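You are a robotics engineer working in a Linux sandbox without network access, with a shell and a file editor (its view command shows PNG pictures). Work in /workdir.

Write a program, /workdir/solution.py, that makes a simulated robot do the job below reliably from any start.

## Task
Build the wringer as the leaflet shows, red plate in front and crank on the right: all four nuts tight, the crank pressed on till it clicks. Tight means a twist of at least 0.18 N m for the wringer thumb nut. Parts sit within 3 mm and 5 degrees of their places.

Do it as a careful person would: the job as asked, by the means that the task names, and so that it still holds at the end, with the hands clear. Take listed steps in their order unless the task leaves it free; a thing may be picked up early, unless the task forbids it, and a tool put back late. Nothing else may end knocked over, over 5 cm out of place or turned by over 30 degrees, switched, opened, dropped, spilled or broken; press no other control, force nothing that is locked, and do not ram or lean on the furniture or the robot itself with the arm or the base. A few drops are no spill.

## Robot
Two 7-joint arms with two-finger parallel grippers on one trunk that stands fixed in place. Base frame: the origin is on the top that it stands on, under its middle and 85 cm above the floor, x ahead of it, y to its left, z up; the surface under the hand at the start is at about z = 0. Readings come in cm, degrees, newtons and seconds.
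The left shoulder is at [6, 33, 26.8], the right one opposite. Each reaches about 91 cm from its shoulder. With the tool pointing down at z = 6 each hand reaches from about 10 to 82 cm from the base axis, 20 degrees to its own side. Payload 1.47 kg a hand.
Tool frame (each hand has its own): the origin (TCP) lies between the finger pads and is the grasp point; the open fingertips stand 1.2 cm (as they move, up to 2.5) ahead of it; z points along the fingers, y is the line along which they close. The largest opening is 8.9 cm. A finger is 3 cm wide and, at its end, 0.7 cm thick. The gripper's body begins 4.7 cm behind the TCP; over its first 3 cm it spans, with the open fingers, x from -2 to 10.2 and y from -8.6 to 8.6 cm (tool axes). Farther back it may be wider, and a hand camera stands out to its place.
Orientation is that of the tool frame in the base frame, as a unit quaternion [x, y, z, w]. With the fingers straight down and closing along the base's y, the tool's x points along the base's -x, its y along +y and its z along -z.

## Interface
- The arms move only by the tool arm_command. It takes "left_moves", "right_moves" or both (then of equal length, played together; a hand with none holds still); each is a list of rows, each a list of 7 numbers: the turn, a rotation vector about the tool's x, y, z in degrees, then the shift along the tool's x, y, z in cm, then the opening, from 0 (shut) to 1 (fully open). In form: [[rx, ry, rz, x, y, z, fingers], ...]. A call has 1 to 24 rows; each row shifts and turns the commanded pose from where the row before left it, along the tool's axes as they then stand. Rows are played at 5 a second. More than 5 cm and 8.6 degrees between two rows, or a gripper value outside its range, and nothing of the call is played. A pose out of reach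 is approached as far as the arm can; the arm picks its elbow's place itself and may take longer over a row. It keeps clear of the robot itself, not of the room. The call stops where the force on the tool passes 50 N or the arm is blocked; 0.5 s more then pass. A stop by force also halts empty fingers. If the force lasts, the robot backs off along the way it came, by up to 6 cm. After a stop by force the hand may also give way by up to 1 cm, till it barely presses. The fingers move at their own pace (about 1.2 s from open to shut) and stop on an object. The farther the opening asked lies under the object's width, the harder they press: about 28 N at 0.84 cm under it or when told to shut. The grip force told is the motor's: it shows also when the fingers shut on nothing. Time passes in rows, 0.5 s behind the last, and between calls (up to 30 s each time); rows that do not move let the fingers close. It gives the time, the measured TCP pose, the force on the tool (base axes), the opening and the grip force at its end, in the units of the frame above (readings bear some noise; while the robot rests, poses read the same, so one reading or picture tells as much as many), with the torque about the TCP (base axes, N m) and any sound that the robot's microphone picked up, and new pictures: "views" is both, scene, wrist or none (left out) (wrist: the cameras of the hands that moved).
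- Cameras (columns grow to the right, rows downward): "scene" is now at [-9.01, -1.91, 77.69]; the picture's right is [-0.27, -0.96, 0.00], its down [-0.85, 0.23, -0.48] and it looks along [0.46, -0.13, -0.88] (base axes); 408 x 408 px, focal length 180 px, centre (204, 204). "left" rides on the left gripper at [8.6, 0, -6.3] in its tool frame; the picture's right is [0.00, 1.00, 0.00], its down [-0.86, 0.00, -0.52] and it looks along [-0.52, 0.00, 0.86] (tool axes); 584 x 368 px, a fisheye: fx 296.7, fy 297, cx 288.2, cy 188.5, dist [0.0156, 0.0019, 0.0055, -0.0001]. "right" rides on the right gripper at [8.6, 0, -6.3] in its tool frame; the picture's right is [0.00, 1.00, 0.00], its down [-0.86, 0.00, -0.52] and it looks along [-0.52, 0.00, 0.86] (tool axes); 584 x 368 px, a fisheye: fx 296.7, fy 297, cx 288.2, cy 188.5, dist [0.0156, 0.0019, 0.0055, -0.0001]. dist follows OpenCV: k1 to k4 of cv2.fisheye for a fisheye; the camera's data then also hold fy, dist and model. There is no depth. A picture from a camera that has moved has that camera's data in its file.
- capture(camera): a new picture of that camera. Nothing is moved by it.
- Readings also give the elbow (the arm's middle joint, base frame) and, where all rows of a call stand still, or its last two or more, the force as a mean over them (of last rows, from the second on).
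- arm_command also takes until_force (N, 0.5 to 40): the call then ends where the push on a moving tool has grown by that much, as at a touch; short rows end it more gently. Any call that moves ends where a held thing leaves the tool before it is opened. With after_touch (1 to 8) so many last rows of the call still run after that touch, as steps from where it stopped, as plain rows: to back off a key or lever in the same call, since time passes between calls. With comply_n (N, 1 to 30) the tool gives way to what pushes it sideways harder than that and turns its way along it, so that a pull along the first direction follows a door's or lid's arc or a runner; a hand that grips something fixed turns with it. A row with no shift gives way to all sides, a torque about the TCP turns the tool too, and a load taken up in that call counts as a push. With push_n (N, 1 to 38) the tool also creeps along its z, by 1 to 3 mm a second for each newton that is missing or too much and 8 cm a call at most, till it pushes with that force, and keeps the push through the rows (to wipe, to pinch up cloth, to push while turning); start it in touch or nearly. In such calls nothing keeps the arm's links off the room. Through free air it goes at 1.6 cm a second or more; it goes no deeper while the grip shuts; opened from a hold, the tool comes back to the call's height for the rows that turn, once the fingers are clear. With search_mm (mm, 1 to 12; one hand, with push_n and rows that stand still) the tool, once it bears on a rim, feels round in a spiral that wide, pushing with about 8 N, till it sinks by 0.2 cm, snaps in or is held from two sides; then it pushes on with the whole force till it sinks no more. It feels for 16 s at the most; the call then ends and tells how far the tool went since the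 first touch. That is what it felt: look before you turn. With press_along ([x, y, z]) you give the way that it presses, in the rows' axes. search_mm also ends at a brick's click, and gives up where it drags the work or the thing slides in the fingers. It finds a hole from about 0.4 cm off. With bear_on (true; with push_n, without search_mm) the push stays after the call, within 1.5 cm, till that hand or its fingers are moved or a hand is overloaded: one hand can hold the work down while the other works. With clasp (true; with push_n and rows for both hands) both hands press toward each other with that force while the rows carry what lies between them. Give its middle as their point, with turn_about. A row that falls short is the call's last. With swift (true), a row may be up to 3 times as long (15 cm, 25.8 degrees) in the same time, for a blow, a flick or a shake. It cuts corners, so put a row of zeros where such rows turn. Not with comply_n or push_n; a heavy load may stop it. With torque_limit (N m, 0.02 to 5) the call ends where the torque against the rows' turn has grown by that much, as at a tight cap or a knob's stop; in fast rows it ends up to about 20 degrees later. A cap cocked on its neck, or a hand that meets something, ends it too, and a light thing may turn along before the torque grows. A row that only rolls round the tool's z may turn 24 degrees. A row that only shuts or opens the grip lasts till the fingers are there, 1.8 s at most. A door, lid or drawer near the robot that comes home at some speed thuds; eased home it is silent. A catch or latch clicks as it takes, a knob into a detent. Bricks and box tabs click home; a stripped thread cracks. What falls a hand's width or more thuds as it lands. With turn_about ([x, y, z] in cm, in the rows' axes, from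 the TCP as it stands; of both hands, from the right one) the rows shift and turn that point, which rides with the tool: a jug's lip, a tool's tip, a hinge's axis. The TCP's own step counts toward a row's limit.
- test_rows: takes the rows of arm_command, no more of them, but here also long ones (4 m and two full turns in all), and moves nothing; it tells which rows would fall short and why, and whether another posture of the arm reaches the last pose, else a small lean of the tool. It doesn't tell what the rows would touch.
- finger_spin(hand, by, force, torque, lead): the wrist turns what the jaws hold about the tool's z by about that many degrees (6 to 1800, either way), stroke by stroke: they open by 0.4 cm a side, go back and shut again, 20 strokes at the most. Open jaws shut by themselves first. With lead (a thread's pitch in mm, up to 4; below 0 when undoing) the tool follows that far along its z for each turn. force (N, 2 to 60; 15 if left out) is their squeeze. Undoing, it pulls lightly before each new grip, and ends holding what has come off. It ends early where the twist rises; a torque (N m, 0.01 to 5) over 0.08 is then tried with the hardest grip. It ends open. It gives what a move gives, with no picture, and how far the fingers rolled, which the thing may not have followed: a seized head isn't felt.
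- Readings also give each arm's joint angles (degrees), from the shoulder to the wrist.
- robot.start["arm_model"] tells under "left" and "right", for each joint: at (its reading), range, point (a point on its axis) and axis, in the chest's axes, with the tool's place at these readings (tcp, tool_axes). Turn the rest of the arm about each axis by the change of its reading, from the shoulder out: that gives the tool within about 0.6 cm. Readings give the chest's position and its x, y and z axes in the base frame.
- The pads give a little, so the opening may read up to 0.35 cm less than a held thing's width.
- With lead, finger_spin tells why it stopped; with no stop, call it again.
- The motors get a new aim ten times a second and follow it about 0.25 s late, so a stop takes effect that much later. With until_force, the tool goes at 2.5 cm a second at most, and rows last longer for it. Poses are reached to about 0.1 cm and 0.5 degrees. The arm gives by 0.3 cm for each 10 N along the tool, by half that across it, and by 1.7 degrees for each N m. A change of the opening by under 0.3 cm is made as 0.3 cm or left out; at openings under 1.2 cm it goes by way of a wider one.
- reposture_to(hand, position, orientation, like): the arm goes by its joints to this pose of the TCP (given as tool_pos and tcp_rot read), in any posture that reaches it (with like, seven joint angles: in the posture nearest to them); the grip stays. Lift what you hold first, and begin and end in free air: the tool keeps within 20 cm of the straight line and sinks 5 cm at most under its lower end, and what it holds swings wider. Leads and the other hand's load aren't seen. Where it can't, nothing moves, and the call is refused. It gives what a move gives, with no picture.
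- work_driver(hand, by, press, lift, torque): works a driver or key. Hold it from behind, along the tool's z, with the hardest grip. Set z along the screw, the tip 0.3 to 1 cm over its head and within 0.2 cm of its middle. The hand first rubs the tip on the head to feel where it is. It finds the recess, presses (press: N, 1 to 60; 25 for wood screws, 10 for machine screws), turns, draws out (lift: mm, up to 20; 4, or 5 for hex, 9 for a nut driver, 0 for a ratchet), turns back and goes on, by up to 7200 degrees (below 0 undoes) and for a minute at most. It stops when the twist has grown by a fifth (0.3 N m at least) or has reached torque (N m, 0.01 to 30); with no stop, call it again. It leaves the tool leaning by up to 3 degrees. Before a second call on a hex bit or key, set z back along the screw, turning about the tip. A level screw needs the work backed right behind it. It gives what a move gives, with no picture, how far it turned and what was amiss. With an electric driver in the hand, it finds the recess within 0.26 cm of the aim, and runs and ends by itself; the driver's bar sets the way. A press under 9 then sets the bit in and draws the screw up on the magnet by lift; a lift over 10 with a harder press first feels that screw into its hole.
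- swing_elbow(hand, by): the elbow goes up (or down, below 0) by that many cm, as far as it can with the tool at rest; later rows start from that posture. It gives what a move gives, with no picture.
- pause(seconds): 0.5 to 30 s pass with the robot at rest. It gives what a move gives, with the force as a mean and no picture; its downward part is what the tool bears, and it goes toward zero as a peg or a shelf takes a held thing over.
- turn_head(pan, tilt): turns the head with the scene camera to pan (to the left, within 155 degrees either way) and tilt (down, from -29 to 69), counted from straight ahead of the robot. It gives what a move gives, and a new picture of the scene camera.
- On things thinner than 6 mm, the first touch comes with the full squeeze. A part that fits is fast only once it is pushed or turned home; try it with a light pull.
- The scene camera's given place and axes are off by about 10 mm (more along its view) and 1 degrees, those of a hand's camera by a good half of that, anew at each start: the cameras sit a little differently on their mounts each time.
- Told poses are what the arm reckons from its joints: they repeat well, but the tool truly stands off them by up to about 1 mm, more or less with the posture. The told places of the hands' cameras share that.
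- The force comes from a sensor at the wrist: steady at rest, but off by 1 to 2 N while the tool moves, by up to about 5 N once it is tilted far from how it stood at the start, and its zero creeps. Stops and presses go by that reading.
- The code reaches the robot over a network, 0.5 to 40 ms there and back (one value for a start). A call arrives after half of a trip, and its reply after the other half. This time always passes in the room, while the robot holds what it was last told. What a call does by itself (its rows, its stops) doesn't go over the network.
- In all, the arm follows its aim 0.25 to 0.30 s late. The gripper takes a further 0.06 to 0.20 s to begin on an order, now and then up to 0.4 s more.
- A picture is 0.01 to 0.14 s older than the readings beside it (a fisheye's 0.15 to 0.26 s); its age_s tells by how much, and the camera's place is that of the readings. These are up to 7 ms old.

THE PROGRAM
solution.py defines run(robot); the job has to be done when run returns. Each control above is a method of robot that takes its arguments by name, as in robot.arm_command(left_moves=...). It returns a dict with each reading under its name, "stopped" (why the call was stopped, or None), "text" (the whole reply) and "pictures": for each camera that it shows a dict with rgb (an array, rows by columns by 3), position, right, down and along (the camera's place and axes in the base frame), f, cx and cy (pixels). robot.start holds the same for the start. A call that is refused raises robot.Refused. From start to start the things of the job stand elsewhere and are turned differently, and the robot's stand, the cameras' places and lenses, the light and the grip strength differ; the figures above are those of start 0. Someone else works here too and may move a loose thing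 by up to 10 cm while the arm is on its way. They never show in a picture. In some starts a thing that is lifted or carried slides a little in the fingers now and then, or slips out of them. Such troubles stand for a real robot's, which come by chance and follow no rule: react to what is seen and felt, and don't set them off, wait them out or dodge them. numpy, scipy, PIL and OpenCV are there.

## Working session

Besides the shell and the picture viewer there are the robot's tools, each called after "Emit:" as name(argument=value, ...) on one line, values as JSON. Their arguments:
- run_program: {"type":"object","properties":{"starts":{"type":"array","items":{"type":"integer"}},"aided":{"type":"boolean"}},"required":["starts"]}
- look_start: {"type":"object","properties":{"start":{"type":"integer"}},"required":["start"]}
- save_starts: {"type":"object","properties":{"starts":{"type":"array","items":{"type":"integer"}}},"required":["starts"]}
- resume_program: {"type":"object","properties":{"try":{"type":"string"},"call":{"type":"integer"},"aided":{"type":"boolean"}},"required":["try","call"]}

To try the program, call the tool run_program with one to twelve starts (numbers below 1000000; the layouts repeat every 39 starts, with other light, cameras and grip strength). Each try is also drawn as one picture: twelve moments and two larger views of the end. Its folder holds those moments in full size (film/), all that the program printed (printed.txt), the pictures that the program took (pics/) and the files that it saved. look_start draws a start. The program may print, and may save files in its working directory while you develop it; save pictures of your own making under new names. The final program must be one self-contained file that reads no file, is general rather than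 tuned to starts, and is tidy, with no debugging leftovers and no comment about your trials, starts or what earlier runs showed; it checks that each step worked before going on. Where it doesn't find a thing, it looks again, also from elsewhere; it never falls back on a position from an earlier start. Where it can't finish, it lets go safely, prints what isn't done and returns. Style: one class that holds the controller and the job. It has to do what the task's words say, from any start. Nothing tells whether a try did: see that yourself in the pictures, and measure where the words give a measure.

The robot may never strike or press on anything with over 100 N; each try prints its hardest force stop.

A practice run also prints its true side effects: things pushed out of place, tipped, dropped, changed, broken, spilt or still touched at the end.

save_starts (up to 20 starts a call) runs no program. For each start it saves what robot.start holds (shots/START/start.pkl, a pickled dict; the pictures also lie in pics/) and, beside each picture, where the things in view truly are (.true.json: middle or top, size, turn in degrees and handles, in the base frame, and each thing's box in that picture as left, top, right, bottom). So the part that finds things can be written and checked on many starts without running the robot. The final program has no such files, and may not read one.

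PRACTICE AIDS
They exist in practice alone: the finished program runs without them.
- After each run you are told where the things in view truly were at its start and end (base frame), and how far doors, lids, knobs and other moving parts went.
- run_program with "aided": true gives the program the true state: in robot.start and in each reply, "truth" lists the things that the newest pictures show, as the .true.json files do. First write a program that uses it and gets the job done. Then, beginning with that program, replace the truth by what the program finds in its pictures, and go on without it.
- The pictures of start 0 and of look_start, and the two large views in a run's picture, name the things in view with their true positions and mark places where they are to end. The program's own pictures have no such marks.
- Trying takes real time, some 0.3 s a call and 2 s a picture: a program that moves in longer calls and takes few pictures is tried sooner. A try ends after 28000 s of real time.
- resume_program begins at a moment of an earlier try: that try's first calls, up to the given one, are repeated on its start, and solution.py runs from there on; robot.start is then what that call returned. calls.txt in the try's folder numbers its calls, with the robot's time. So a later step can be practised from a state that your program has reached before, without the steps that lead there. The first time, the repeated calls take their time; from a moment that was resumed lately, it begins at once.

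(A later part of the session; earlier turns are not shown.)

Emit:
run_program(starts=[40,42,43,44,45,46,47,48,49,50])

```text
start 40: the program ran to its end; ended at 1987 s after 669 calls; force stops 0; side effects: none; picture: runs/018_start40/film.png
truly, at the start (base frame, cm): wringer bed middle [32.1, -12.6, 7.8], turned -90.0 degrees; bearing block middle [49.0, 25.7, 2.4], turned 0.0 degrees; blue spring middle [31.5, 23.0, 1.5], turned -90.0 degrees; bearing block middle [43.5, 25.7, 2.4], turned 0.0 degrees; blue spring middle [31.5, 28.2, 1.5], turned -90.0 degrees; pressure plate middle [37.7, 25.7, 0.9], turned 0.0 degrees; black roller middle [36.5, 7.5, 2.5], turned -90.0 degrees; bearing block middle [49.0, -57.7, 2.4], turned 0.0 degrees; blue spring middle [31.5, -55.0, 1.5], turned -90.0 degrees; bearing block middle [43.5, -57.7, 2.4], turned 0.0 degrees; blue spring middle [31.5, -60.2, 1.5], turned -90.0 degrees; pressure plate middle [37.7, -57.7, 0.9], turned 0.0 degrees; cream roller middle [37.2, -39.5, 2.5], turned -90.0 degrees; white drip pan middle [43.0, -47.7, 1.0], turned 0.0 degrees; wringer bridge middle [36.5, 15.7, 1.6], turned 0.0 degrees; wringer thumb nut middle [25.0, 22.7, 1.1], turned -90.0 degrees
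truly, at the end (base frame, cm): wringer bed middle [32.1, -12.6, 7.8], turned -90.0 degrees; bearing block middle [32.0, -1.1, 7.9], turned 90.0 degrees; blue spring middle [29.5, -1.1, 12.0], turned -7.0 degrees; bearing block middle [32.1, -1.2, 4.0], turned 90.0 degrees; blue spring middle [34.8, -1.2, 12.0], turned 0.0 degrees; pressure plate middle [32.1, -1.1, 10.4], turned 89.0 degrees; black roller middle [32.2, -12.7, 5.4], turned 0.0 degrees; bearing block middle [32.2, -24.2, 7.9], turned -90.0 degrees; blue spring middle [29.7, -24.2, 12.0], turned 180.0 degrees; bearing block middle [32.1, -24.1, 4.0], turned -90.0 degrees; blue spring middle [34.8, -24.1, 12.0], turned 180.0 degrees; pressure plate middle [32.3, -24.2, 10.4], turned -89.0 degrees; cream roller middle [32.1, -13.8, 9.3], turned -180.0 degrees; white drip pan middle [32.1, -12.7, 2.7], turned -90.0 degrees; wringer bridge middle [32.1, -12.7, 14.3], turned 90.0 degrees; wringer thumb nut middle [34.7, -1.1, 14.6], turned -83.0 degrees
built 19 real 3216 ['Trying again: the plate slipped out of the fingers.']

start 42: the program ran to its end; ended at 2124 s after 779 calls; force stops 0; side effects: none; picture: runs/018_start42/film.png
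truly, at the start (base frame, cm): wringer bed middle [32.9, -13.7, 7.8], turned -92.0 degrees; bearing block middle [49.0, 25.7, 2.4], turned 0.0 degrees; blue spring middle [31.5, 23.0, 1.5], turned -90.0 degrees; bearing block middle [43.5, 25.7, 2.4], turned 0.0 degrees; blue spring middle [31.5, 28.2, 1.5], turned -90.0 degrees; pressure plate middle [37.7, 25.7, 0.9], turned 0.0 degrees; black roller middle [36.5, 7.5, 2.5], turned -90.0 degrees; bearing block middle [49.0, -57.7, 2.4], turned 0.0 degrees; blue spring middle [31.5, -55.0, 1.5], turned -90.0 degrees; bearing block middle [43.5, -57.7, 2.4], turned 0.0 degrees; blue spring middle [31.5, -60.2, 1.5], turned -90.0 degrees; pressure plate middle [37.7, -57.7, 0.9], turned 0.0 degrees; cream roller middle [37.2, -39.5, 2.5], turned -90.0 degrees; white drip pan middle [43.0, -47.7, 1.0], turned 0.0 degrees; wringer bridge middle [36.5, 15.7, 1.6], turned 0.0 degrees; wringer thumb nut middle [25.0, 22.7, 1.1], turned -90.0 degrees
truly, at the end (base frame, cm): wringer bed middle [32.9, -13.7, 7.8], turned -92.0 degrees; bearing block middle [33.4, -2.2, 7.9], turned 87.0 degrees; blue spring middle [30.8, -2.1, 12.0], turned 11.0 degrees; bearing block middle [33.4, -2.3, 4.1], turned 88.0 degrees; blue spring middle [36.0, -2.3, 12.0], turned 74.0 degrees; pressure plate middle [33.4, -2.2, 10.4], turned 88.0 degrees; black roller middle [32.8, -13.6, 5.4], turned -2.0 degrees; bearing block middle [32.5, -25.3, 7.9], turned -92.0 degrees; blue spring middle [35.1, -25.3, 12.0], turned 178.0 degrees; bearing block middle [32.4, -25.2, 4.0], turned -92.0 degrees; blue spring middle [29.9, -25.0, 12.0], turned 178.0 degrees; pressure plate middle [32.5, -25.1, 10.4], turned -92.0 degrees; cream roller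 middle [32.9, -14.9, 9.3], turned 178.0 degrees; white drip pan middle [32.9, -13.7, 2.7], turned -92.0 degrees; wringer bridge middle [33.0, -13.6, 14.3], turned 87.0 degrees; wringer thumb nut middle [30.8, -2.1, 14.6], turned -76.0 degrees
built 19 real 3272 ['Trying again: the black roller did not go down into its plac', 'Trying again: the fingers missed the spring.']

start 43: the program ran to its end; ended at 1991 s after 690 calls; force stops 0; side effects: none; picture: runs/018_start43/film.png
truly, at the start (base frame, cm): wringer bed middle [31.7, -14.0, 7.8], turned -90.0 degrees; bearing block middle [49.0, 25.7, 2.4], turned 0.0 degrees; blue spring middle [31.5, 23.0, 1.5], turned -90.0 degrees; bearing block middle [43.5, 25.7, 2.4], turned 0.0 degrees; blue spring middle [31.5, 28.2, 1.5], turned -90.0 degrees; pressure plate middle [37.7, 25.7, 0.9], turned 0.0 degrees; black roller middle [36.5, 7.5, 2.5], turned -90.0 degrees; bearing block middle [47.7, -56.8, 2.4], turned 1.0 degrees; blue spring middle [30.1, -54.4, 1.5], turned -89.0 degrees; bearing block middle [42.2, -56.9, 2.4], turned 1.0 degrees; blue spring middle [30.2, -59.6, 1.5], turned -89.0 degrees; pressure plate middle [36.4, -57.0, 0.9], turned 1.0 degrees; cream roller middle [35.6, -38.8, 2.5], turned -89.0 degrees; white drip pan middle [41.5, -46.9, 1.0], turned 1.0 degrees; wringer bridge middle [36.5, 15.7, 1.6], turned 0.0 degrees; wringer thumb nut middle [23.1, 23.1, 1.1], turned 92.0 degrees
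truly, at the end (base frame, cm): wringer bed middle [31.7, -14.0, 7.8], turned -90.0 degrees; bearing block middle [31.7, -2.4, 7.9], turned 90.0 degrees; blue spring middle [34.3, -2.5, 12.0], turned 0.0 degrees; bearing block middle [31.7, -2.4, 4.1], turned 90.0 degrees; blue spring middle [29.1, -2.5, 12.0], turned -11.0 degrees; pressure plate middle [31.7, -2.5, 10.4], turned 90.0 degrees; black roller middle [31.8, -14.0, 5.4], turned 0.0 degrees; bearing block middle [31.8, -25.5, 7.9], turned -90.0 degrees; blue spring middle [29.2, -25.4, 12.0], turned -179.0 degrees; bearing block middle [31.8, -25.5, 4.0], turned -90.0 degrees; blue spring middle [34.4, -25.5, 12.0], turned -163.0 degrees; pressure plate middle [31.9, -25.4, 10.4], turned -90.0 degrees; cream roller middle [31.7, -15.2, 9.3], turned -180.0 degrees; white drip pan middle [31.7, -13.9, 2.7], turned -90.0 degrees; wringer bridge middle [31.8, -14.0, 14.3], turned 90.0 degrees; wringer thumb nut middle [34.3, -2.5, 14.6], turned 132.0 degrees
built 19 real 3101 ['Trying again: the fingers missed the plate.']

start 44: the program ran to its end; ended at 1901 s after 667 calls; force stops 0; side effects: none; picture: runs/018_start44/film.png
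truly, at the start (base frame, cm): wringer bed middle [31.7, -13.3, 7.8], turned -88.0 degrees; bearing block middle [49.0, 25.7, 2.4], turned 0.0 degrees; blue spring middle [31.5, 23.0, 1.5], turned -90.0 degrees; bearing block middle [43.5, 25.7, 2.4], turned 0.0 degrees; blue spring middle [31.5, 28.2, 1.5], turned -90.0 degrees; pressure plate middle [37.7, 25.7, 0.9], turned 0.0 degrees; black roller middle [36.5, 7.5, 2.5], turned -90.0 degrees; bearing block middle [49.0, -57.7, 2.4], turned 0.0 degrees; blue spring middle [31.5, -55.0, 1.5], turned -90.0 degrees; bearing block middle [43.5, -57.7, 2.4], turned 0.0 degrees; blue spring middle [31.5, -60.2, 1.5], turned -90.0 degrees; pressure plate middle [37.7, -57.7, 0.9], turned 0.0 degrees; cream roller middle [37.2, -39.5, 2.5], turned -90.0 degrees; white drip pan middle [43.0, -47.7, 1.0], turned 0.0 degrees; wringer bridge middle [36.5, 15.7, 1.6], turned 0.0 degrees; wringer thumb nut middle [25.0, 22.7, 1.1], turned -90.0 degrees
truly, at the end (base frame, cm): wringer bed middle [31.7, -13.3, 7.8], turned -88.0 degrees; bearing block middle [31.2, -1.7, 7.9], turned 92.0 degrees; blue spring middle [28.7, -1.9, 12.0], turned 2.0 degrees; bearing block middle [31.2, -1.8, 4.0], turned 92.0 degrees; blue spring middle [33.9, -1.7, 12.0], turned 2.0 degrees; pressure plate middle [31.2, -1.8, 10.4], turned 92.0 degrees; black roller middle [31.7, -13.4, 5.4], turned 2.0 degrees; bearing block middle [32.3, -24.8, 7.9], turned -87.0 degrees; blue spring middle [34.8, -24.7, 12.0], turned -178.0 degrees; bearing block middle [32.2, -24.7, 4.0], turned -88.0 degrees; blue spring middle [29.6, -24.8, 12.0], turned -178.0 degrees; pressure plate middle [32.3, -24.8, 10.4], turned -87.0 degrees; cream roller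 middle [31.8, -14.5, 9.3], turned -177.0 degrees; white drip pan middle [31.7, -13.3, 2.7], turned -87.0 degrees; wringer bridge middle [31.7, -13.3, 14.3], turned 92.0 degrees; wringer thumb nut middle [33.8, -1.7, 14.6], turned -71.0 degrees
built 19 real 2967 []

start 45: the program ran to its end; ended at 2041 s after 677 calls; force stops 0; side effects: wr roller1 is still touched; picture: runs/018_start45/film.png
truly, at the start (base frame, cm): wringer bed middle [29.6, -12.9, 7.8], turned -88.0 degrees; bearing block middle [49.0, 25.7, 2.4], turned 0.0 degrees; blue spring middle [31.5, 23.0, 1.5], turned -90.0 degrees; bearing block middle [43.5, 25.7, 2.4], turned 0.0 degrees; blue spring middle [31.5, 28.2, 1.5], turned -90.0 degrees; pressure plate middle [37.7, 25.7, 0.9], turned 0.0 degrees; black roller middle [36.5, 7.5, 2.5], turned -90.0 degrees; bearing block middle [49.0, -57.7, 2.4], turned 0.0 degrees; blue spring middle [31.5, -55.0, 1.5], turned -90.0 degrees; bearing block middle [43.5, -57.7, 2.4], turned 0.0 degrees; blue spring middle [31.5, -60.2, 1.5], turned -90.0 degrees; pressure plate middle [37.7, -57.7, 0.9], turned 0.0 degrees; cream roller middle [37.2, -39.5, 2.5], turned -90.0 degrees; white drip pan middle [43.0, -47.7, 1.0], turned 0.0 degrees; wringer bridge middle [36.5, 15.7, 1.6], turned 0.0 degrees; wringer thumb nut middle [25.0, 22.7, 1.1], turned -90.0 degrees
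truly, at the end (base frame, cm): wringer bed middle [29.5, -12.9, 7.8], turned -88.0 degrees; bearing block middle [29.2, -1.5, 7.9], turned 92.0 degrees; blue spring middle [31.7, -1.4, 12.0], turned 2.0 degrees; bearing block middle [29.2, -1.5, 4.1], turned 91.0 degrees; blue spring middle [26.6, -1.6, 12.0], turned 2.0 degrees; pressure plate middle [29.1, -1.5, 10.4], turned 92.0 degrees; black roller middle [29.6, -13.0, 5.4], turned 2.0 degrees; bearing block middle [30.0, -24.5, 4.1], turned -88.0 degrees; blue spring middle [27.3, -24.5, 12.0], turned -164.0 degrees; bearing block middle [30.0, -24.5, 7.9], turned -88.0 degrees; blue spring middle [32.6, -24.3, 12.0], turned -178.0 degrees; pressure plate middle [30.0, -24.4, 10.4], turned -88.0 degrees; cream roller middle [29.7, -14.3, 9.3], turned -178.0 degrees; white drip pan middle [29.5, -13.1, 2.7], turned -88.0 degrees; wringer bridge middle [29.5, -12.9, 14.3], turned 92.0 degrees; wringer thumb nut middle [26.5, -1.5, 14.6], turned -70.0 degrees
built 17 real 3280 ['Trying again: the fingers missed the block.', 'Trying again: the nut slipped out of the fingers.', 'Trying again: a nut did not get tight.', 'Trying again: the right hand met something on its way.', 'Trying again: the right hand met something on its way.', 'unfinished the nut could not be put in place']

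start 46: the program ran to its end; ended at 127 s after 56 calls; force stops 0; side effects: none; picture: runs/018_start46/film.png
truly, at the start (base frame, cm): wringer bed middle [31.8, -18.8, 7.8], turned -96.0 degrees; bearing block middle [49.0, 20.7, 2.4], turned 0.0 degrees; blue spring middle [31.5, 18.0, 1.5], turned -90.0 degrees; bearing block middle [43.5, 20.7, 2.4], turned 0.0 degrees; blue spring middle [31.4, 28.7, 1.1], turned 166.0 degrees; pressure plate middle [37.7, 20.7, 0.9], turned 0.0 degrees; black roller middle [36.5, 2.5, 2.5], turned -90.0 degrees; bearing block middle [49.0, -62.7, 2.4], turned 0.0 degrees; blue spring middle [31.5, -60.0, 1.5], turned -90.0 degrees; bearing block middle [43.5, -62.7, 2.4], turned 0.0 degrees; blue spring middle [31.5, -65.2, 1.5], turned -90.0 degrees; pressure plate middle [37.7, -62.7, 0.9], turned 0.0 degrees; cream roller middle [37.3, -44.5, 2.5], turned -90.0 degrees; white drip pan middle [43.0, -52.7, 1.0], turned 0.0 degrees; wringer bridge middle [36.5, 10.7, 1.6], turned 0.0 degrees; wringer thumb nut middle [25.0, 17.7, 1.1], turned -90.0 degrees
truly, at the end (base frame, cm): wringer bed middle [31.8, -18.8, 7.8], turned -96.0 degrees; bearing block middle [49.0, 20.7, 2.4], turned 0.0 degrees; blue spring middle [31.5, 18.0, 1.5], turned -90.0 degrees; bearing block middle [43.5, 20.7, 2.4], turned 0.0 degrees; blue spring middle [31.4, 28.7, 1.1], turned 166.0 degrees; pressure plate middle [37.7, 20.7, 0.9], turned 0.0 degrees; black roller middle [36.5, 2.5, 2.5], turned -90.0 degrees; bearing block middle [49.0, -62.7, 2.4], turned 0.0 degrees; blue spring middle [31.5, -60.0, 1.5], turned -90.0 degrees; bearing block middle [43.5, -62.7, 2.4], turned 0.0 degrees; blue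 spring middle [31.5, -65.2, 1.5], turned -90.0 degrees; pressure plate middle [37.7, -62.7, 0.9], turned 0.0 degrees; cream roller middle [37.3, -44.5, 2.5], turned -90.0 degrees; white drip pan middle [43.0, -52.7, 1.0], turned 0.0 degrees; wringer bridge middle [36.5, 10.7, 1.6], turned 0.0 degrees; wringer thumb nut middle [25.0, 17.7, 1.1], turned -90.0 degrees
built 0 real 131 ['Traceback (most recent call last):']

start 47: the program ran to its end; ended at 1971 s after 688 calls; force stops 0; side effects: none; picture: runs/018_start47/film.png
truly, at the start (base frame, cm): wringer bed middle [32.0, -13.5, 7.8], turned -90.0 degrees; bearing block middle [49.0, 25.7, 2.4], turned 0.0 degrees; blue spring middle [31.5, 23.0, 1.5], turned -90.0 degrees; bearing block middle [43.5, 25.7, 2.4], turned 0.0 degrees; blue spring middle [31.5, 28.2, 1.5], turned -90.0 degrees; pressure plate middle [37.7, 25.7, 0.9], turned 0.0 degrees; black roller middle [36.5, 7.5, 2.5], turned -90.0 degrees; bearing block middle [48.7, -56.8, 2.4], turned 1.0 degrees; blue spring middle [31.1, -54.6, 1.5], turned -89.0 degrees; bearing block middle [43.2, -57.0, 2.4], turned 1.0 degrees; blue spring middle [31.3, -59.8, 1.5], turned -89.0 degrees; pressure plate middle [37.4, -57.1, 0.9], turned 1.0 degrees; cream roller middle [36.5, -38.9, 2.5], turned -89.0 degrees; white drip pan middle [42.5, -47.0, 1.0], turned 1.0 degrees; wringer bridge middle [36.5, 15.7, 1.6], turned 0.0 degrees; wringer thumb nut middle [25.0, 22.7, 1.1], turned -90.0 degrees
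truly, at the end (base frame, cm): wringer bed middle [32.0, -13.5, 7.8], turned -90.0 degrees; bearing block middle [32.0, -1.9, 7.9], turned 89.0 degrees; blue spring middle [34.6, -2.0, 12.0], turned 0.0 degrees; bearing block middle [32.0, -2.1, 4.0], turned 90.0 degrees; blue spring middle [29.3, -2.0, 12.0], turned 0.0 degrees; pressure plate middle [32.1, -2.0, 10.4], turned 90.0 degrees; black roller middle [32.0, -13.6, 5.4], turned 0.0 degrees; bearing block middle [32.0, -25.0, 7.9], turned -90.0 degrees; blue spring middle [29.4, -25.0, 12.0], turned -179.0 degrees; bearing block middle [31.9, -25.1, 4.0], turned -90.0 degrees; blue spring middle [34.6, -25.0, 12.0], turned -179.0 degrees; pressure plate middle [32.1, -25.0, 10.4], turned -89.0 degrees; cream roller middle [32.0, -14.7, 9.3], turned 180.0 degrees; white drip pan middle [32.0, -13.5, 2.7], turned -90.0 degrees; wringer bridge middle [31.9, -13.6, 14.3], turned 90.0 degrees; wringer thumb nut middle [34.6, -2.0, 14.6], turned -73.0 degrees
built 19 real 3067 ['Trying again: the fingers missed the block.']

start 48: the program ran to its end; ended at 1894 s after 655 calls; force stops 0; side effects: none; picture: runs/018_start48/film.png
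truly, at the start (base frame, cm): wringer bed middle [32.0, -13.5, 7.8], turned -90.0 degrees; bearing block middle [49.0, 25.7, 2.4], turned 0.0 degrees; blue spring middle [31.5, 23.0, 1.5], turned -90.0 degrees; bearing block middle [43.5, 25.7, 2.4], turned 0.0 degrees; blue spring middle [31.5, 28.2, 1.5], turned -90.0 degrees; pressure plate middle [37.7, 25.7, 0.9], turned 0.0 degrees; black roller middle [36.5, 7.5, 2.5], turned -90.0 degrees; bearing block middle [49.0, -57.7, 2.4], turned 0.0 degrees; blue spring middle [31.5, -55.0, 1.5], turned -90.0 degrees; bearing block middle [43.5, -57.7, 2.4], turned 0.0 degrees; blue spring middle [31.5, -60.2, 1.5], turned -90.0 degrees; pressure plate middle [37.7, -57.7, 0.9], turned 0.0 degrees; cream roller middle [37.3, -39.5, 2.5], turned -90.0 degrees; white drip pan middle [43.0, -47.7, 1.0], turned 0.0 degrees; wringer bridge middle [36.5, 15.7, 1.6], turned 0.0 degrees; wringer thumb nut middle [23.5, 23.2, 1.1], turned -30.0 degrees
truly, at the end (base frame, cm): wringer bed middle [32.0, -13.5, 7.8], turned -90.0 degrees; bearing block middle [32.0, -1.9, 7.9], turned 90.0 degrees; blue spring middle [34.6, -2.0, 12.0], turned 0.0 degrees; bearing block middle [31.9, -2.0, 4.0], turned 90.0 degrees; blue spring middle [29.4, -2.0, 12.0], turned 0.0 degrees; pressure plate middle [31.9, -2.0, 10.4], turned 90.0 degrees; black roller middle [31.9, -13.5, 5.4], turned 0.0 degrees; bearing block middle [32.0, -25.1, 7.9], turned -90.0 degrees; blue spring middle [29.4, -24.9, 12.0], turned 180.0 degrees; bearing block middle [31.9, -25.0, 4.0], turned -90.0 degrees; blue spring middle [34.6, -24.9, 12.0], turned -180.0 degrees; pressure plate middle [32.0, -25.0, 10.4], turned -91.0 degrees; cream roller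 middle [32.0, -14.7, 9.3], turned -180.0 degrees; white drip pan middle [32.0, -13.5, 2.7], turned -90.0 degrees; wringer bridge middle [31.9, -13.6, 14.3], turned 90.0 degrees; wringer thumb nut middle [34.6, -2.0, 14.6], turned -51.0 degrees
built 19 real 2902 []

start 49: the program ran to its end; ended at 1932 s after 663 calls; force stops 0; side effects: none; picture: runs/018_start49/film.png
truly, at the start (base frame, cm): wringer bed middle [29.8, -13.2, 7.8], turned -86.0 degrees; bearing block middle [49.0, 25.7, 2.4], turned 0.0 degrees; blue spring middle [23.9, 35.3, 1.1], turned -148.0 degrees; bearing block middle [43.5, 25.7, 2.4], turned 0.0 degrees; blue spring middle [31.5, 28.2, 1.5], turned -90.0 degrees; pressure plate middle [37.7, 25.7, 0.9], turned 0.0 degrees; black roller middle [36.5, 7.5, 2.5], turned -90.0 degrees; bearing block middle [49.0, -57.7, 2.4], turned 0.0 degrees; blue spring middle [31.5, -55.0, 1.5], turned -90.0 degrees; bearing block middle [43.5, -57.7, 2.4], turned 0.0 degrees; blue spring middle [31.5, -60.2, 1.5], turned -90.0 degrees; pressure plate middle [37.7, -57.7, 0.9], turned 0.0 degrees; cream roller middle [37.2, -39.5, 2.5], turned -90.0 degrees; white drip pan middle [43.0, -47.7, 1.0], turned 0.0 degrees; wringer bridge middle [36.5, 15.7, 1.6], turned 0.0 degrees; wringer thumb nut middle [25.0, 22.7, 1.1], turned -90.0 degrees
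truly, at the end (base frame, cm): wringer bed middle [29.8, -13.2, 7.8], turned -86.0 degrees; bearing block middle [28.9, -1.7, 7.9], turned 94.0 degrees; blue spring middle [26.4, -2.0, 12.0], turned -58.0 degrees; bearing block middle [28.9, -1.8, 4.0], turned 94.0 degrees; blue spring middle [31.6, -1.6, 12.0], turned 4.0 degrees; pressure plate middle [29.0, -1.8, 10.4], turned 94.0 degrees; black roller middle [29.8, -13.2, 5.4], turned 4.0 degrees; bearing block middle [30.7, -24.8, 7.9], turned -86.0 degrees; blue spring middle [28.1, -24.9, 12.0], turned -176.0 degrees; bearing block middle [30.6, -24.7, 4.0], turned -86.0 degrees; blue spring middle [33.2, -24.5, 12.0], turned -176.0 degrees; pressure plate middle [30.7, -24.7, 10.4], turned -86.0 degrees; cream roller middle [29.9, -14.5, 9.3], turned -176.0 degrees; white drip pan middle [29.8, -13.3, 2.7], turned -86.0 degrees; wringer bridge middle [29.7, -13.2, 14.3], turned 94.0 degrees; wringer thumb nut middle [26.4, -1.9, 14.6], turned -82.0 degrees
built 19 real 3055 []

start 50: the program ran to its end; ended at 1911 s after 671 calls; force stops 0; side effects: none; picture: runs/018_start50/film.png
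truly, at the start (base frame, cm): wringer bed middle [32.2, -8.0, 7.8], turned -86.0 degrees; bearing block middle [49.0, 30.7, 2.4], turned 0.0 degrees; blue spring middle [31.5, 28.0, 1.5], turned -90.0 degrees; bearing block middle [43.5, 30.7, 2.4], turned 0.0 degrees; blue spring middle [31.5, 33.2, 1.5], turned -90.0 degrees; pressure plate middle [37.7, 30.7, 0.9], turned 0.0 degrees; black roller middle [36.5, 12.5, 2.5], turned -90.0 degrees; bearing block middle [48.6, -51.6, 2.4], turned 3.0 degrees; blue spring middle [31.0, -49.8, 1.5], turned -87.0 degrees; bearing block middle [43.2, -51.9, 2.4], turned 3.0 degrees; blue spring middle [31.3, -55.0, 1.5], turned -87.0 degrees; pressure plate middle [37.4, -52.2, 0.9], turned 3.0 degrees; cream roller middle [36.0, -34.0, 2.5], turned -87.0 degrees; white drip pan middle [42.2, -41.9, 1.0], turned 3.0 degrees; wringer bridge middle [36.5, 20.7, 1.6], turned 0.0 degrees; wringer thumb nut middle [25.0, 27.7, 1.1], turned -90.0 degrees
truly, at the end (base frame, cm): wringer bed middle [32.2, -8.0, 7.8], turned -86.0 degrees; bearing block middle [31.4, 3.6, 7.9], turned 94.0 degrees; blue spring middle [34.0, 3.6, 12.0], turned 3.0 degrees; bearing block middle [31.5, 3.4, 4.0], turned 94.0 degrees; blue spring middle [28.9, 3.3, 12.0], turned 3.0 degrees; pressure plate middle [31.5, 3.6, 10.4], turned 94.0 degrees; black roller middle [32.3, -8.1, 5.4], turned 4.0 degrees; bearing block middle [33.0, -19.5, 7.9], turned -87.0 degrees; blue spring middle [30.4, -19.7, 12.0], turned -173.0 degrees; bearing block middle [33.0, -19.5, 4.0], turned -86.0 degrees; blue spring middle [35.5, -19.3, 12.0], turned -173.0 degrees; pressure plate middle [33.0, -19.5, 10.4], turned -86.0 degrees; cream roller middle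 [32.3, -9.1, 9.3], turned -176.0 degrees; white drip pan middle [32.2, -8.0, 2.7], turned -86.0 degrees; wringer bridge middle [32.3, -8.0, 14.3], turned 94.0 degrees; wringer thumb nut middle [34.1, 3.7, 14.6], turned -69.0 degrees
built 19 real 3013 []
```

```bash
cd /workdir && cat runs/018_start46/log.txt | cut -c1-200 | tail -20; ls runs/018_start44; sed -n '/== 13 bridge/,$p' runs/018_start44/log.txt | cut -c1-190
```

```text
left [ 0.18  0.35  0.26 -0.27  0.54  0.04  0.08] 0.11
Traceback (most recent call last):
  File "solution.py", line 1121, in run
    w.survey(); print(len(w.loose), 'parts', w.bed.pose[:3, 3], time.time() - t0)
    ~~~~~~~~^^
  File "solution.py", line 711, in survey
    views = [view for hand in HANDS for view in self.calibrate(hand)[::2]]
                                                ~~~~~~~~~~~~~~^^^^^^
  File "solution.py", line 694, in calibrate
    print(hand, self.mount[hand].round(2), round(miss, 2))
                                                 ^^^^
UnboundLocalError: cannot access local variable 'miss' where it is not associated with a value

calls.txt
film
film.png
log.txt
pics
printed.txt
solution.py
state_0.pkl
state_1.pkl
state_10.pkl
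state_11.pkl
state_12.pkl
state_13.pkl
state_14.pkl
state_15.pkl
state_16.pkl
state_17.pkl
state_18.pkl
state_2.pkl
state_3.pkl
state_4.pkl
state_5.pkl
state_6.pkl
state_7.pkl
state_8.pkl
state_9.pkl
views.pkl
== 13 bridge (0, 0, 13.1) call 447 t 881.0 real 1116
 [450|v72] found [0.   0.   0.01 0.01 0.07 0.  ] e0.90 h1.00 t0.95 s1.00 [0.03 0.06 0.  ]
 [454|v72] gripped  left 2.8 [ 0.02 -0.03 -0.08]
 [456|v73] in hand [ 0.04 -0.01 -0.09 -0.29  0.63  0.23] e0.80 h0.47 t0.90 s0.53 0.77 [ 0.07 -0.01 -0.05] [ 0.75 -1.17 -0.23]
 [459|v74] in hand [ 0.03 -0.   -0.1  -0.28  0.56  0.23] e0.82 h0.55 t0.90 s0.53 0.72 [ 0.06  0.   -0.07] [ 0.52 -0.95 -0.23]
 [459|v74] bed [-0.01  0.05  0.    0.   -0.    0.2 ] e0.86 h0.00 t0.00 s0.22
 [466|v74] enter  -0.63 [ 0.2  0.4 -0.1]
 [467|v74] slide  False [ 0.2  0.4 -0. ] [0. 0. 0.] 0.23 [ 0.3 -0.4  1.4]
   [stop] 468 stopped in row 3 (left hand): it sank and bears again, or is held from two sides
 [468|v74] felt  [ 0.13 -0.02 -0.5 ] [0.6 0.  2.1]
 [469|v74] seat  0.03 [ 0.7 -0.4  1.7]
 [475|v75] bed [ 0.08 -0.04  0.03 -0.   -0.01 -0.25] e0.75 h0.00 t0.36 s0.70
 [475|v75] placed [-0.03 -0.11  0.06 -0.11 -0.45 -0.36] e0.77 h0.56 t1.00 s0.95
== 14 nut (-2.6, -11.5, 13.88) call 475 t 939.0 real 1227
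 [481|v76] found [ 0. -0. -0. -0. -0.  0.] e0.93 h1.00 t1.00 s1.00 [ 0.04 -0.04 -0.  ]
 [485|v76] gripped  right 2.68 [-0.01  0.    0.02]
 [487|v77] in hand [ 0.01  0.02 -0.02  0.01 -0.06  0.  ] e0.73 h0.58 t0.99 s0.74 0.8 [ 0.04  0.03 -0.05] [ 0.24 -0.07 -0.  ]
 [490|v78] in hand [-0.    0.   -0.04 -0.06  0.24  0.  ] e0.94 h0.84 t0.90 s0.73 0.86 [ 0.16 -0.01 -0.16] [ 0.9  -1.09 -0.  ]
 [490|v78] bed [-0.04 -0.02  0.02  0.   -0.    0.26] e0.94 h0.00 t1.00 s0.36
 [496|v78] enter  -0.63 [ 0.  -0.1 -0.1]
 [497|v78] thread  -0.16 [ 0.7 -0.4 -0.6]
 [498|v78] spun  1130.0 7 [ 29.61 -24.91  17.37] -3.32 None
 [499|v78] spun  900.0 6 [ 29.63 -24.91  17.04] -4.13 None
   [stop] 500 the twist at the wrist rose to the torque asked for
 [500|v78] spun  146.0 3 [ 29.62 -24.89  17.  ] 54.77 the twist at the wrist rose to the torque asked for
 [503|v79] bed [ 0.03  0.06 -0.04  0.03 -0.02 -0.2 ] e0.78 h0.00 t0.50 s0.54
 [503|v79] placed [-0.01 -0.03 -0.01 -0.13 -0.18  0.  ] e0.92 h1.00 t0.91 s0.92
== 15 nut (2.6, 11.5, 13.88) call 503 t 1137.2 real 1650
 [509|v80] found [ 0.  0.  0.  0. -0. -0.] e0.83 h1.00 t0.98 s1.00 [0.06 0.02 0.  ]
 [517|v80] gripped  left 2.68 [-0.05  0.06 -0.13]
 [519|v81] in hand [ 0.    0.01 -0.02 -0.02 -0.14  0.  ] e0.85 h0.88 t1.00 s0.74 0.86 [ 0.27 -0.   -0.24] [ 2.14 -2.08  0.  ]
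 [522|v82] in hand [ 0.03  0.01 -0.07 -0.01 -0.04  0.  ] e1.00 h1.00 t0.91 s0.74 1.0 [ 0.22  0.02 -0.22] [ 0.83 -0.92 -0.  ]
 [522|v82] bed [-0.    0.    0.02  0.02 -0.03 -0.  ] e0.65 h0.00 t1.00 s0.44
 [525|v82] enter  -0.74 [ 0.   0.  -0.2]
 [526|v82] thread  -0.13 [-0.4  0.3  0.6]
 [527|v82] spun  1150.0 7 [33.88 -1.68 17.36] -22.48 None
 [528|v82] spun  900.0 6 [33.88 -1.7  17.14] -22.85 None
   [stop] 529 the twist at the wrist rose to the torque asked for
 [529|v82] spun  123.0 3 [33.91 -1.67 17.07] 54.93 the twist at the wrist rose to the torque asked for
 [533|v83] bed [-0.08 -0.02 -0.01 -0.03  0.02 -0.04] e0.84 h0.00 t1.00 s0.46
 [533|v83] placed [ 0.04  0.1   0.1  -1.   -0.22 -0.  ] e0.69 h0.22 t0.99 s0.93
== 16 nut (-2.6, 11.5, 13.88) call 533 t 1340.4 real 1980
 [537|v84] found [ 0. -0.  0.  0.  0. -0.] e0.84 h1.00 t0.99 s1.00 [ 0.06 -0.03  0.  ]
 [545|v84] gripped  left 2.68 [-0.01 -0.03 -0.12]
 [547|v85] in hand [ 0.03  0.   -0.03 -0.02 -0.18  0.  ] e0.89 h0.88 t1.00 s0.73 0.96 [ 0.32  0.01 -0.28] [ 1.88 -1.89 -0.01]
 [550|v86] in hand [ 0.06  0.01 -0.07 -0.04 -0.15  0.  ] e1.00 h1.00 t0.98 s0.74 0.99 [ 0.23  0.02 -0.22] [ 0.57 -0.72 -0.  ]
 [550|v86] bed [ 0.04 -0.01  0.   -0.01  0.02 -0.02] e0.77 h0.00 t0.89 s0.54
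 [557|v86] enter  -0.6 [ 0.3 -0.4 -0.1]
 [558|v86] thread  -0.13 [ 0.3 -0.5  0.8]
 [559|v86] spun  1160.0 7 [28.64 -1.86 17.25] 326.28 None
 [560|v86] spun  890.0 6 [28.66 -1.85 16.94] -24.13 None
   [stop] 561 the twist at the wrist rose to the torque asked for
 [561|v86] spun  147.0 3 [28.67 -1.85 16.89] 44.2 the twist at the wrist rose to the torque asked for
 [565|v87] bed [-0.02  0.    0.   -0.02  0.02  0.07] e0.78 h0.00 t0.86 s0.54
 [565|v87] placed [ 0.01  0.03  0.03 -0.52  0.97 -0.  ] e0.67 h0.16 t0.99 s0.93
== 17 nut (2.6, -11.5, 13.88) call 565 t 1543.3 real 2317
 [571|v88] found [-0. -0. -0. -0.  0.  0.] e0.92 h1.00 t0.99 s1.00 [-0.02 -0.05 -0.  ]
 [575|v88] gripped  right 2.68 [-0.03 -0.03  0.05]
 [577|v89] in hand [ 0.03 -0.   -0.01 -0.03  0.01  0.  ] e0.83 h0.74 t0.98 s0.73 0.85 [ 0.2  -0.02 -0.15] [ 1.27 -1.39 -0.  ]
 [580|v90] in hand [ 0.02 -0.   -0.04 -0.05  0.24  0.  ] e0.95 h0.89 t0.92 s0.73 0.97 [ 0.18  0.   -0.14] [ 0.82 -1.   -0.  ]
 [580|v90] bed [ 0.08  0.02  0.01  0.   -0.02 -0.05] e0.80 h0.00 t0.91 s0.23
 [583|v90] enter  -0.72 [-0.4  0.1  0.1]
 [584|v90] thread  -0.1 [-0.5 -0.3  0.3]
 [585|v90] spun  1130.0 7 [ 34.86 -24.7   17.36] -3.67 None
 [586|v90] spun  900.0 6 [ 34.78 -24.69  16.9 ] -4.59 None
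   [stop] 587 the twist at the wrist rose to the torque asked for
 [587|v90] spun  147.0 3 [ 34.88 -24.64  16.84] 47.39 the twist at the wrist rose to the torque asked for
 [590|v91] bed [-0.01 -0.02 -0.02  0.03 -0.01  0.06] e0.72 h0.00 t0.45 s0.44
 [590|v91] placed [-0.02  0.02 -0.01  0.1  -0.12 -0.  ] e0.89 h0.80 t0.91 s0.89
 [593|v92] bed [-0.03 -0.01  0.01  0.    0.    0.03] e0.81 h0.00 t1.00 s0.31
   [stop] 599 the twist at the wrist rose to the torque asked for
 [599|v92] spun  1.0 2 [ 29.68 -24.86  17.09] 218.9 the twist at the wrist rose to the torque asked for
 [605|v93] bed [-0.01  0.03  0.01  0.02 -0.01 -0.14] e0.68 h0.00 t1.00 s0.39
   [stop] 608 the twist at the wrist rose to the torque asked for
 [608|v93] spun  47.0 2 [33.85 -1.66 17.1 ] 220.49 the twist at the wrist rose to the torque asked for
 [612|v94] bed [-0.01 -0.   -0.    0.01  0.03  0.04] e0.71 h0.00 t0.96 s0.49
   [stop] 618 the twist at the wrist rose to the torque asked for
 [618|v94] spun  1.0 2 [28.67 -1.88 17.08] 219.88 the twist at the wrist rose to the torque asked for
 [624|v95] bed [ 0.11  0.03  0.01 -0.   -0.01 -0.15] e0.69 h0.00 t0.93 s0.21
   [stop] 630 the twist at the wrist rose to the torque asked for
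 [630|v95] spun  1.0 2 [ 34.84 -24.66  17.13] 221.84 the twist at the wrist rose to the torque asked for
== 18 crank (0, -13.9, 9.33) call 631 t 1845.1 real 2878
 [635|v96] found [-0.   -0.    0.   -0.   -0.01 -0.01] e0.76 h0.00 t0.84 s1.00 [ 0.1   0.06 -0.  ]
 [639|v96] gripped  right 2.2 [-0.02  0.01  0.04]
 [641|v97] in hand [-0.02  0.01 -0.07  0.03  0.11  0.01] e0.66 h0.00 t0.65 s0.61 0.66 [ 0.    0.01 -0.08] [-0.5  -0.17 -0.01]
 [644|v98] in hand [-0.04  0.01 -0.05  0.13 -0.03 -0.03] e0.57 h0.00 t0.62 s0.63 0.59 [-0.02  0.01 -0.06] [-0.56 -0.34  0.03]
 [644|v98] stub [ 0.15 -0.09  0.    0.   -0.    0.  ] e0.82 h0.00 t0.00 s1.00
 [647|v99] in hand [ 0.   -0.02 -0.07  0.   -0.08  0.09] e0.58 h0.00 t0.68 s0.59 0.58 [ 0.03 -0.03 -0.09] [ 0.1 -0.1 -0.3]
 [650|v99] crank entry  True [ 0.01 -0.52 -0.03] [-0.2 -0.4  0.1]
   [text] 659 heard: snap
 [659|v99] pressed  snap [-0.05  0.21 -0.01] [  0.8 -14.5  -1.3]
 [664|v100] bed [-0.03  0.06 -0.01  0.   -0.    0.21] e0.75 h0.00 t0.84 s0.22
 [664|v100] placed [ 0.02 -0.07  0.05  0.05  2.83  0.22] e0.61 h0.00 t0.79 s1.00
```

View /workdir/runs/018_start44/film.png

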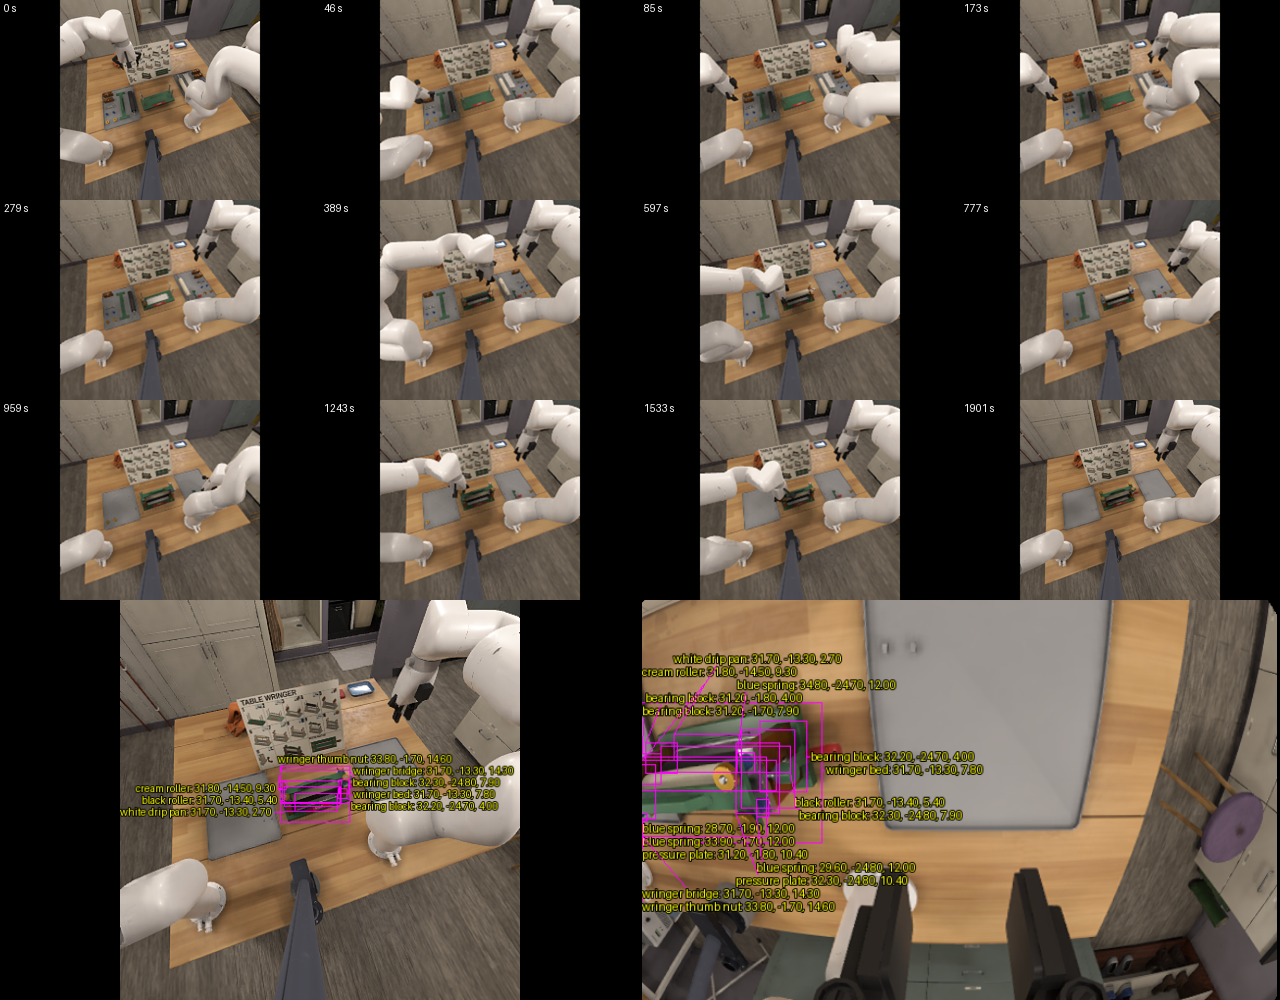

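```bash
cd /workdir && for s in 40 42 43 44 45 47 48 49 50; do f=runs/018_start$s/log.txt; echo "== $s felt $(grep -c ' felt' $f) searched $(grep -c searched $f) nudges $(grep ' slide' $f | grep -vc '\[0. 0. 0.\]') $(grep -h 'pressed' $f | cut -c1-90) $(tail -1 $f | cut -c1-80)"; done; grep -h "\[stop\]" runs/018_*/log.txt | sed 's/.*\[stop\] [0-9]* //; s/row [0-9]*/row/' | sort | uniq -c; grep -h "\[text\]" runs/018_*/log.txt | sed 's/.*\[text\] [0-9]* //' | cut -c1-150| sort | uniq -c; echo; grep -B7 -A16 "plate slipped" runs/018_start40/log.txt | cut -c1-170
```

```text
== 40 felt 6 searched 0 nudges 0  [661|v102] pressed  snap [-0.04  0.28  0.06] [  0.3 -12.7   3. ]  [666|v103] placed [-0.05  0.04  0.05 -0.   -0.11 -0.11] e0.69 h0.00 t0.81 s1.00
== 42 felt 4 searched 2 nudges 0  [771|v112] pressed  snap [-0.07  0.68 -0.01] [ -2.1 -21.6   2.5]  [776|v113] placed [-0.03 -0.08  0.03 -0.03 -1.05 -0.48] e0.68 h0.00 t0.71 s1.00
== 43 felt 3 searched 2 nudges 0  [682|v106] pressed  snap [-0.01  0.19 -0.01] [ -0.7 -12.3   2.7]  [687|v107] placed [-0.08 -0.04  0.03 -0.11 -0.26  0.25] e0.76 h0.00 t0.70 s1.00
== 44 felt 4 searched 1 nudges 0  [659|v99] pressed  snap [-0.05  0.21 -0.01] [  0.8 -14.5  -1.3]  [664|v100] placed [ 0.02 -0.07  0.05  0.05  2.83  0.22] e0.61 h0.00 t0.79 s1.00
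== 45 felt 6 searched 1 nudges 0  unfinished the nut could not be put in place
== 47 felt 4 searched 1 nudges 1  [680|v102] pressed  snap [0.02 0.27 0.06] [  2.6 -17.    1.5]  [685|v103] placed [ 0.06 -0.04  0.02  0.03 -0.01 -0.67] e0.71 h0.00 t0.75 s1.00
== 48 felt 4 searched 1 nudges 0  [647|v102] pressed  snap [-0.03  0.13  0.09] [ -0.6 -15.2   2.9]  [652|v103] placed [-0.01 -0.05  0.07 -0.35  0.29  0.41] e0.69 h0.00 t0.80 s1.00
== 49 felt 5 searched 1 nudges 1  [655|v100] pressed  snap [-0.04  0.3  -0.04] [  0.4 -15.3  -0.7]  [660|v101] placed [ 0.02 -0.08  0.    0.2  -1.2  -0.45] e0.64 h0.00 t0.77 s1.00
== 50 felt 2 searched 3 nudges 0  [663|v101] pressed  snap [-0.13  0.74 -0.04] [  2.  -23.7   1. ]  [668|v102] placed [-0.04  0.02  0.03 -0.1  -2.25 -1.06] e0.56 h0.00 t0.80 s1.00
     12 stopped in row (left hand): it sank and bears again, or is held from two sides
     20 stopped in row (right hand): it sank and bears again, or is held from two sides
      2 stopped in row (right hand): the held thing left the tool
     67 the twist at the wrist rose to the torque asked for
      8 heard: snap
      1 heard: thud

 [282|v50] seat  0.01 [ 0.2 -0.1  1.7]
 [286|v51] bed [-0.   -0.    0.    0.01 -0.    0.06] e0.82 h0.00 t0.45 s0.70
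 [286|v51] placed [-0.06  0.04  0.05 -1.33 -0.85 -1.16] e0.96 h0.90 t1.00 s0.87
== 8 plate (0, -11.5, 9.9) call 286 t 620.7 real 827
 [292|v52] found [ 0.   -0.    0.   -0.01  0.   -0.  ] e0.96 h1.00 t1.00 s1.00 [ 0.01 -0.01  0.  ]
 [298|v52] gripped  right 7.59 [-0.01  0.   -0.07]
   [stop] 299 stopped in row 3 (right hand): the held thing left the tool
Trying again: the plate slipped out of the fingers.
    left [36.99 46.01 32.  ] 8.37
    right [ 37.63 -57.69   5.28] 6.08
 [304|v54] hunt  plate [ 37.64 -57.69   1.  ] 1
 [308|v55] found [ 0.   -0.   -0.   -0.   -0.01 -0.  ] e0.95 h1.00 t1.00 s1.00 [ 0.   -0.02 -0.  ]
 [313|v55] gripped  right 7.59 [-0.   -0.02  0.04]
 [315|v56] in hand [-0.14  0.01  0.13 -0.03 -1.29  0.01] e0.77 h0.70 t1.00 s0.82 0.77 [-0.22  0.01  0.14] [2.23 0.2  0.08]
 [318|v57] in hand [-0.19  0.02  0.13 -0.08  0.03  0.  ] e0.76 h0.70 t0.99 s0.82 0.78 [-0.22  0.02  0.16] [0.09 0.2  0.1 ]
 [318|v57] bed [ 0.02  0.09 -0.    0.03 -0.    0.4 ] e0.85 h0.00 t0.34 s0.56
 [325|v57] enter  -0.73 [0.1 0.2 0.1]
 [326|v57] slide  False [0.1 0.2 0. ] [0. 0. 0.] 0.35 [-0.7  0.   1.6]
 [327|v57] felt  [ 0.03  0.04 -3.99] [-1.8 -0.3  4. ]
 [328|v57] seat  -0.15 [0.  0.1 1.1]
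 [332|v58] bed [ 0.05 -0.01 -0.    0.03 -0.01 -0.15] e0.85 h0.00 t0.58 s0.71
 [332|v58] placed [ 0.1  -0.03 -0.06 -0.27  0.25  0.84] e0.96 h0.95 t1.00 s0.88
== 9 spring (-2.6, -11.5, 10.9) call 332 t 721.4 real 999
 [336|v59] found [ 0. -0.  0. -0. -0. -0.] e0.87 h0.75 t1.00 s1.00 [0.   0.01 0.  ]
```

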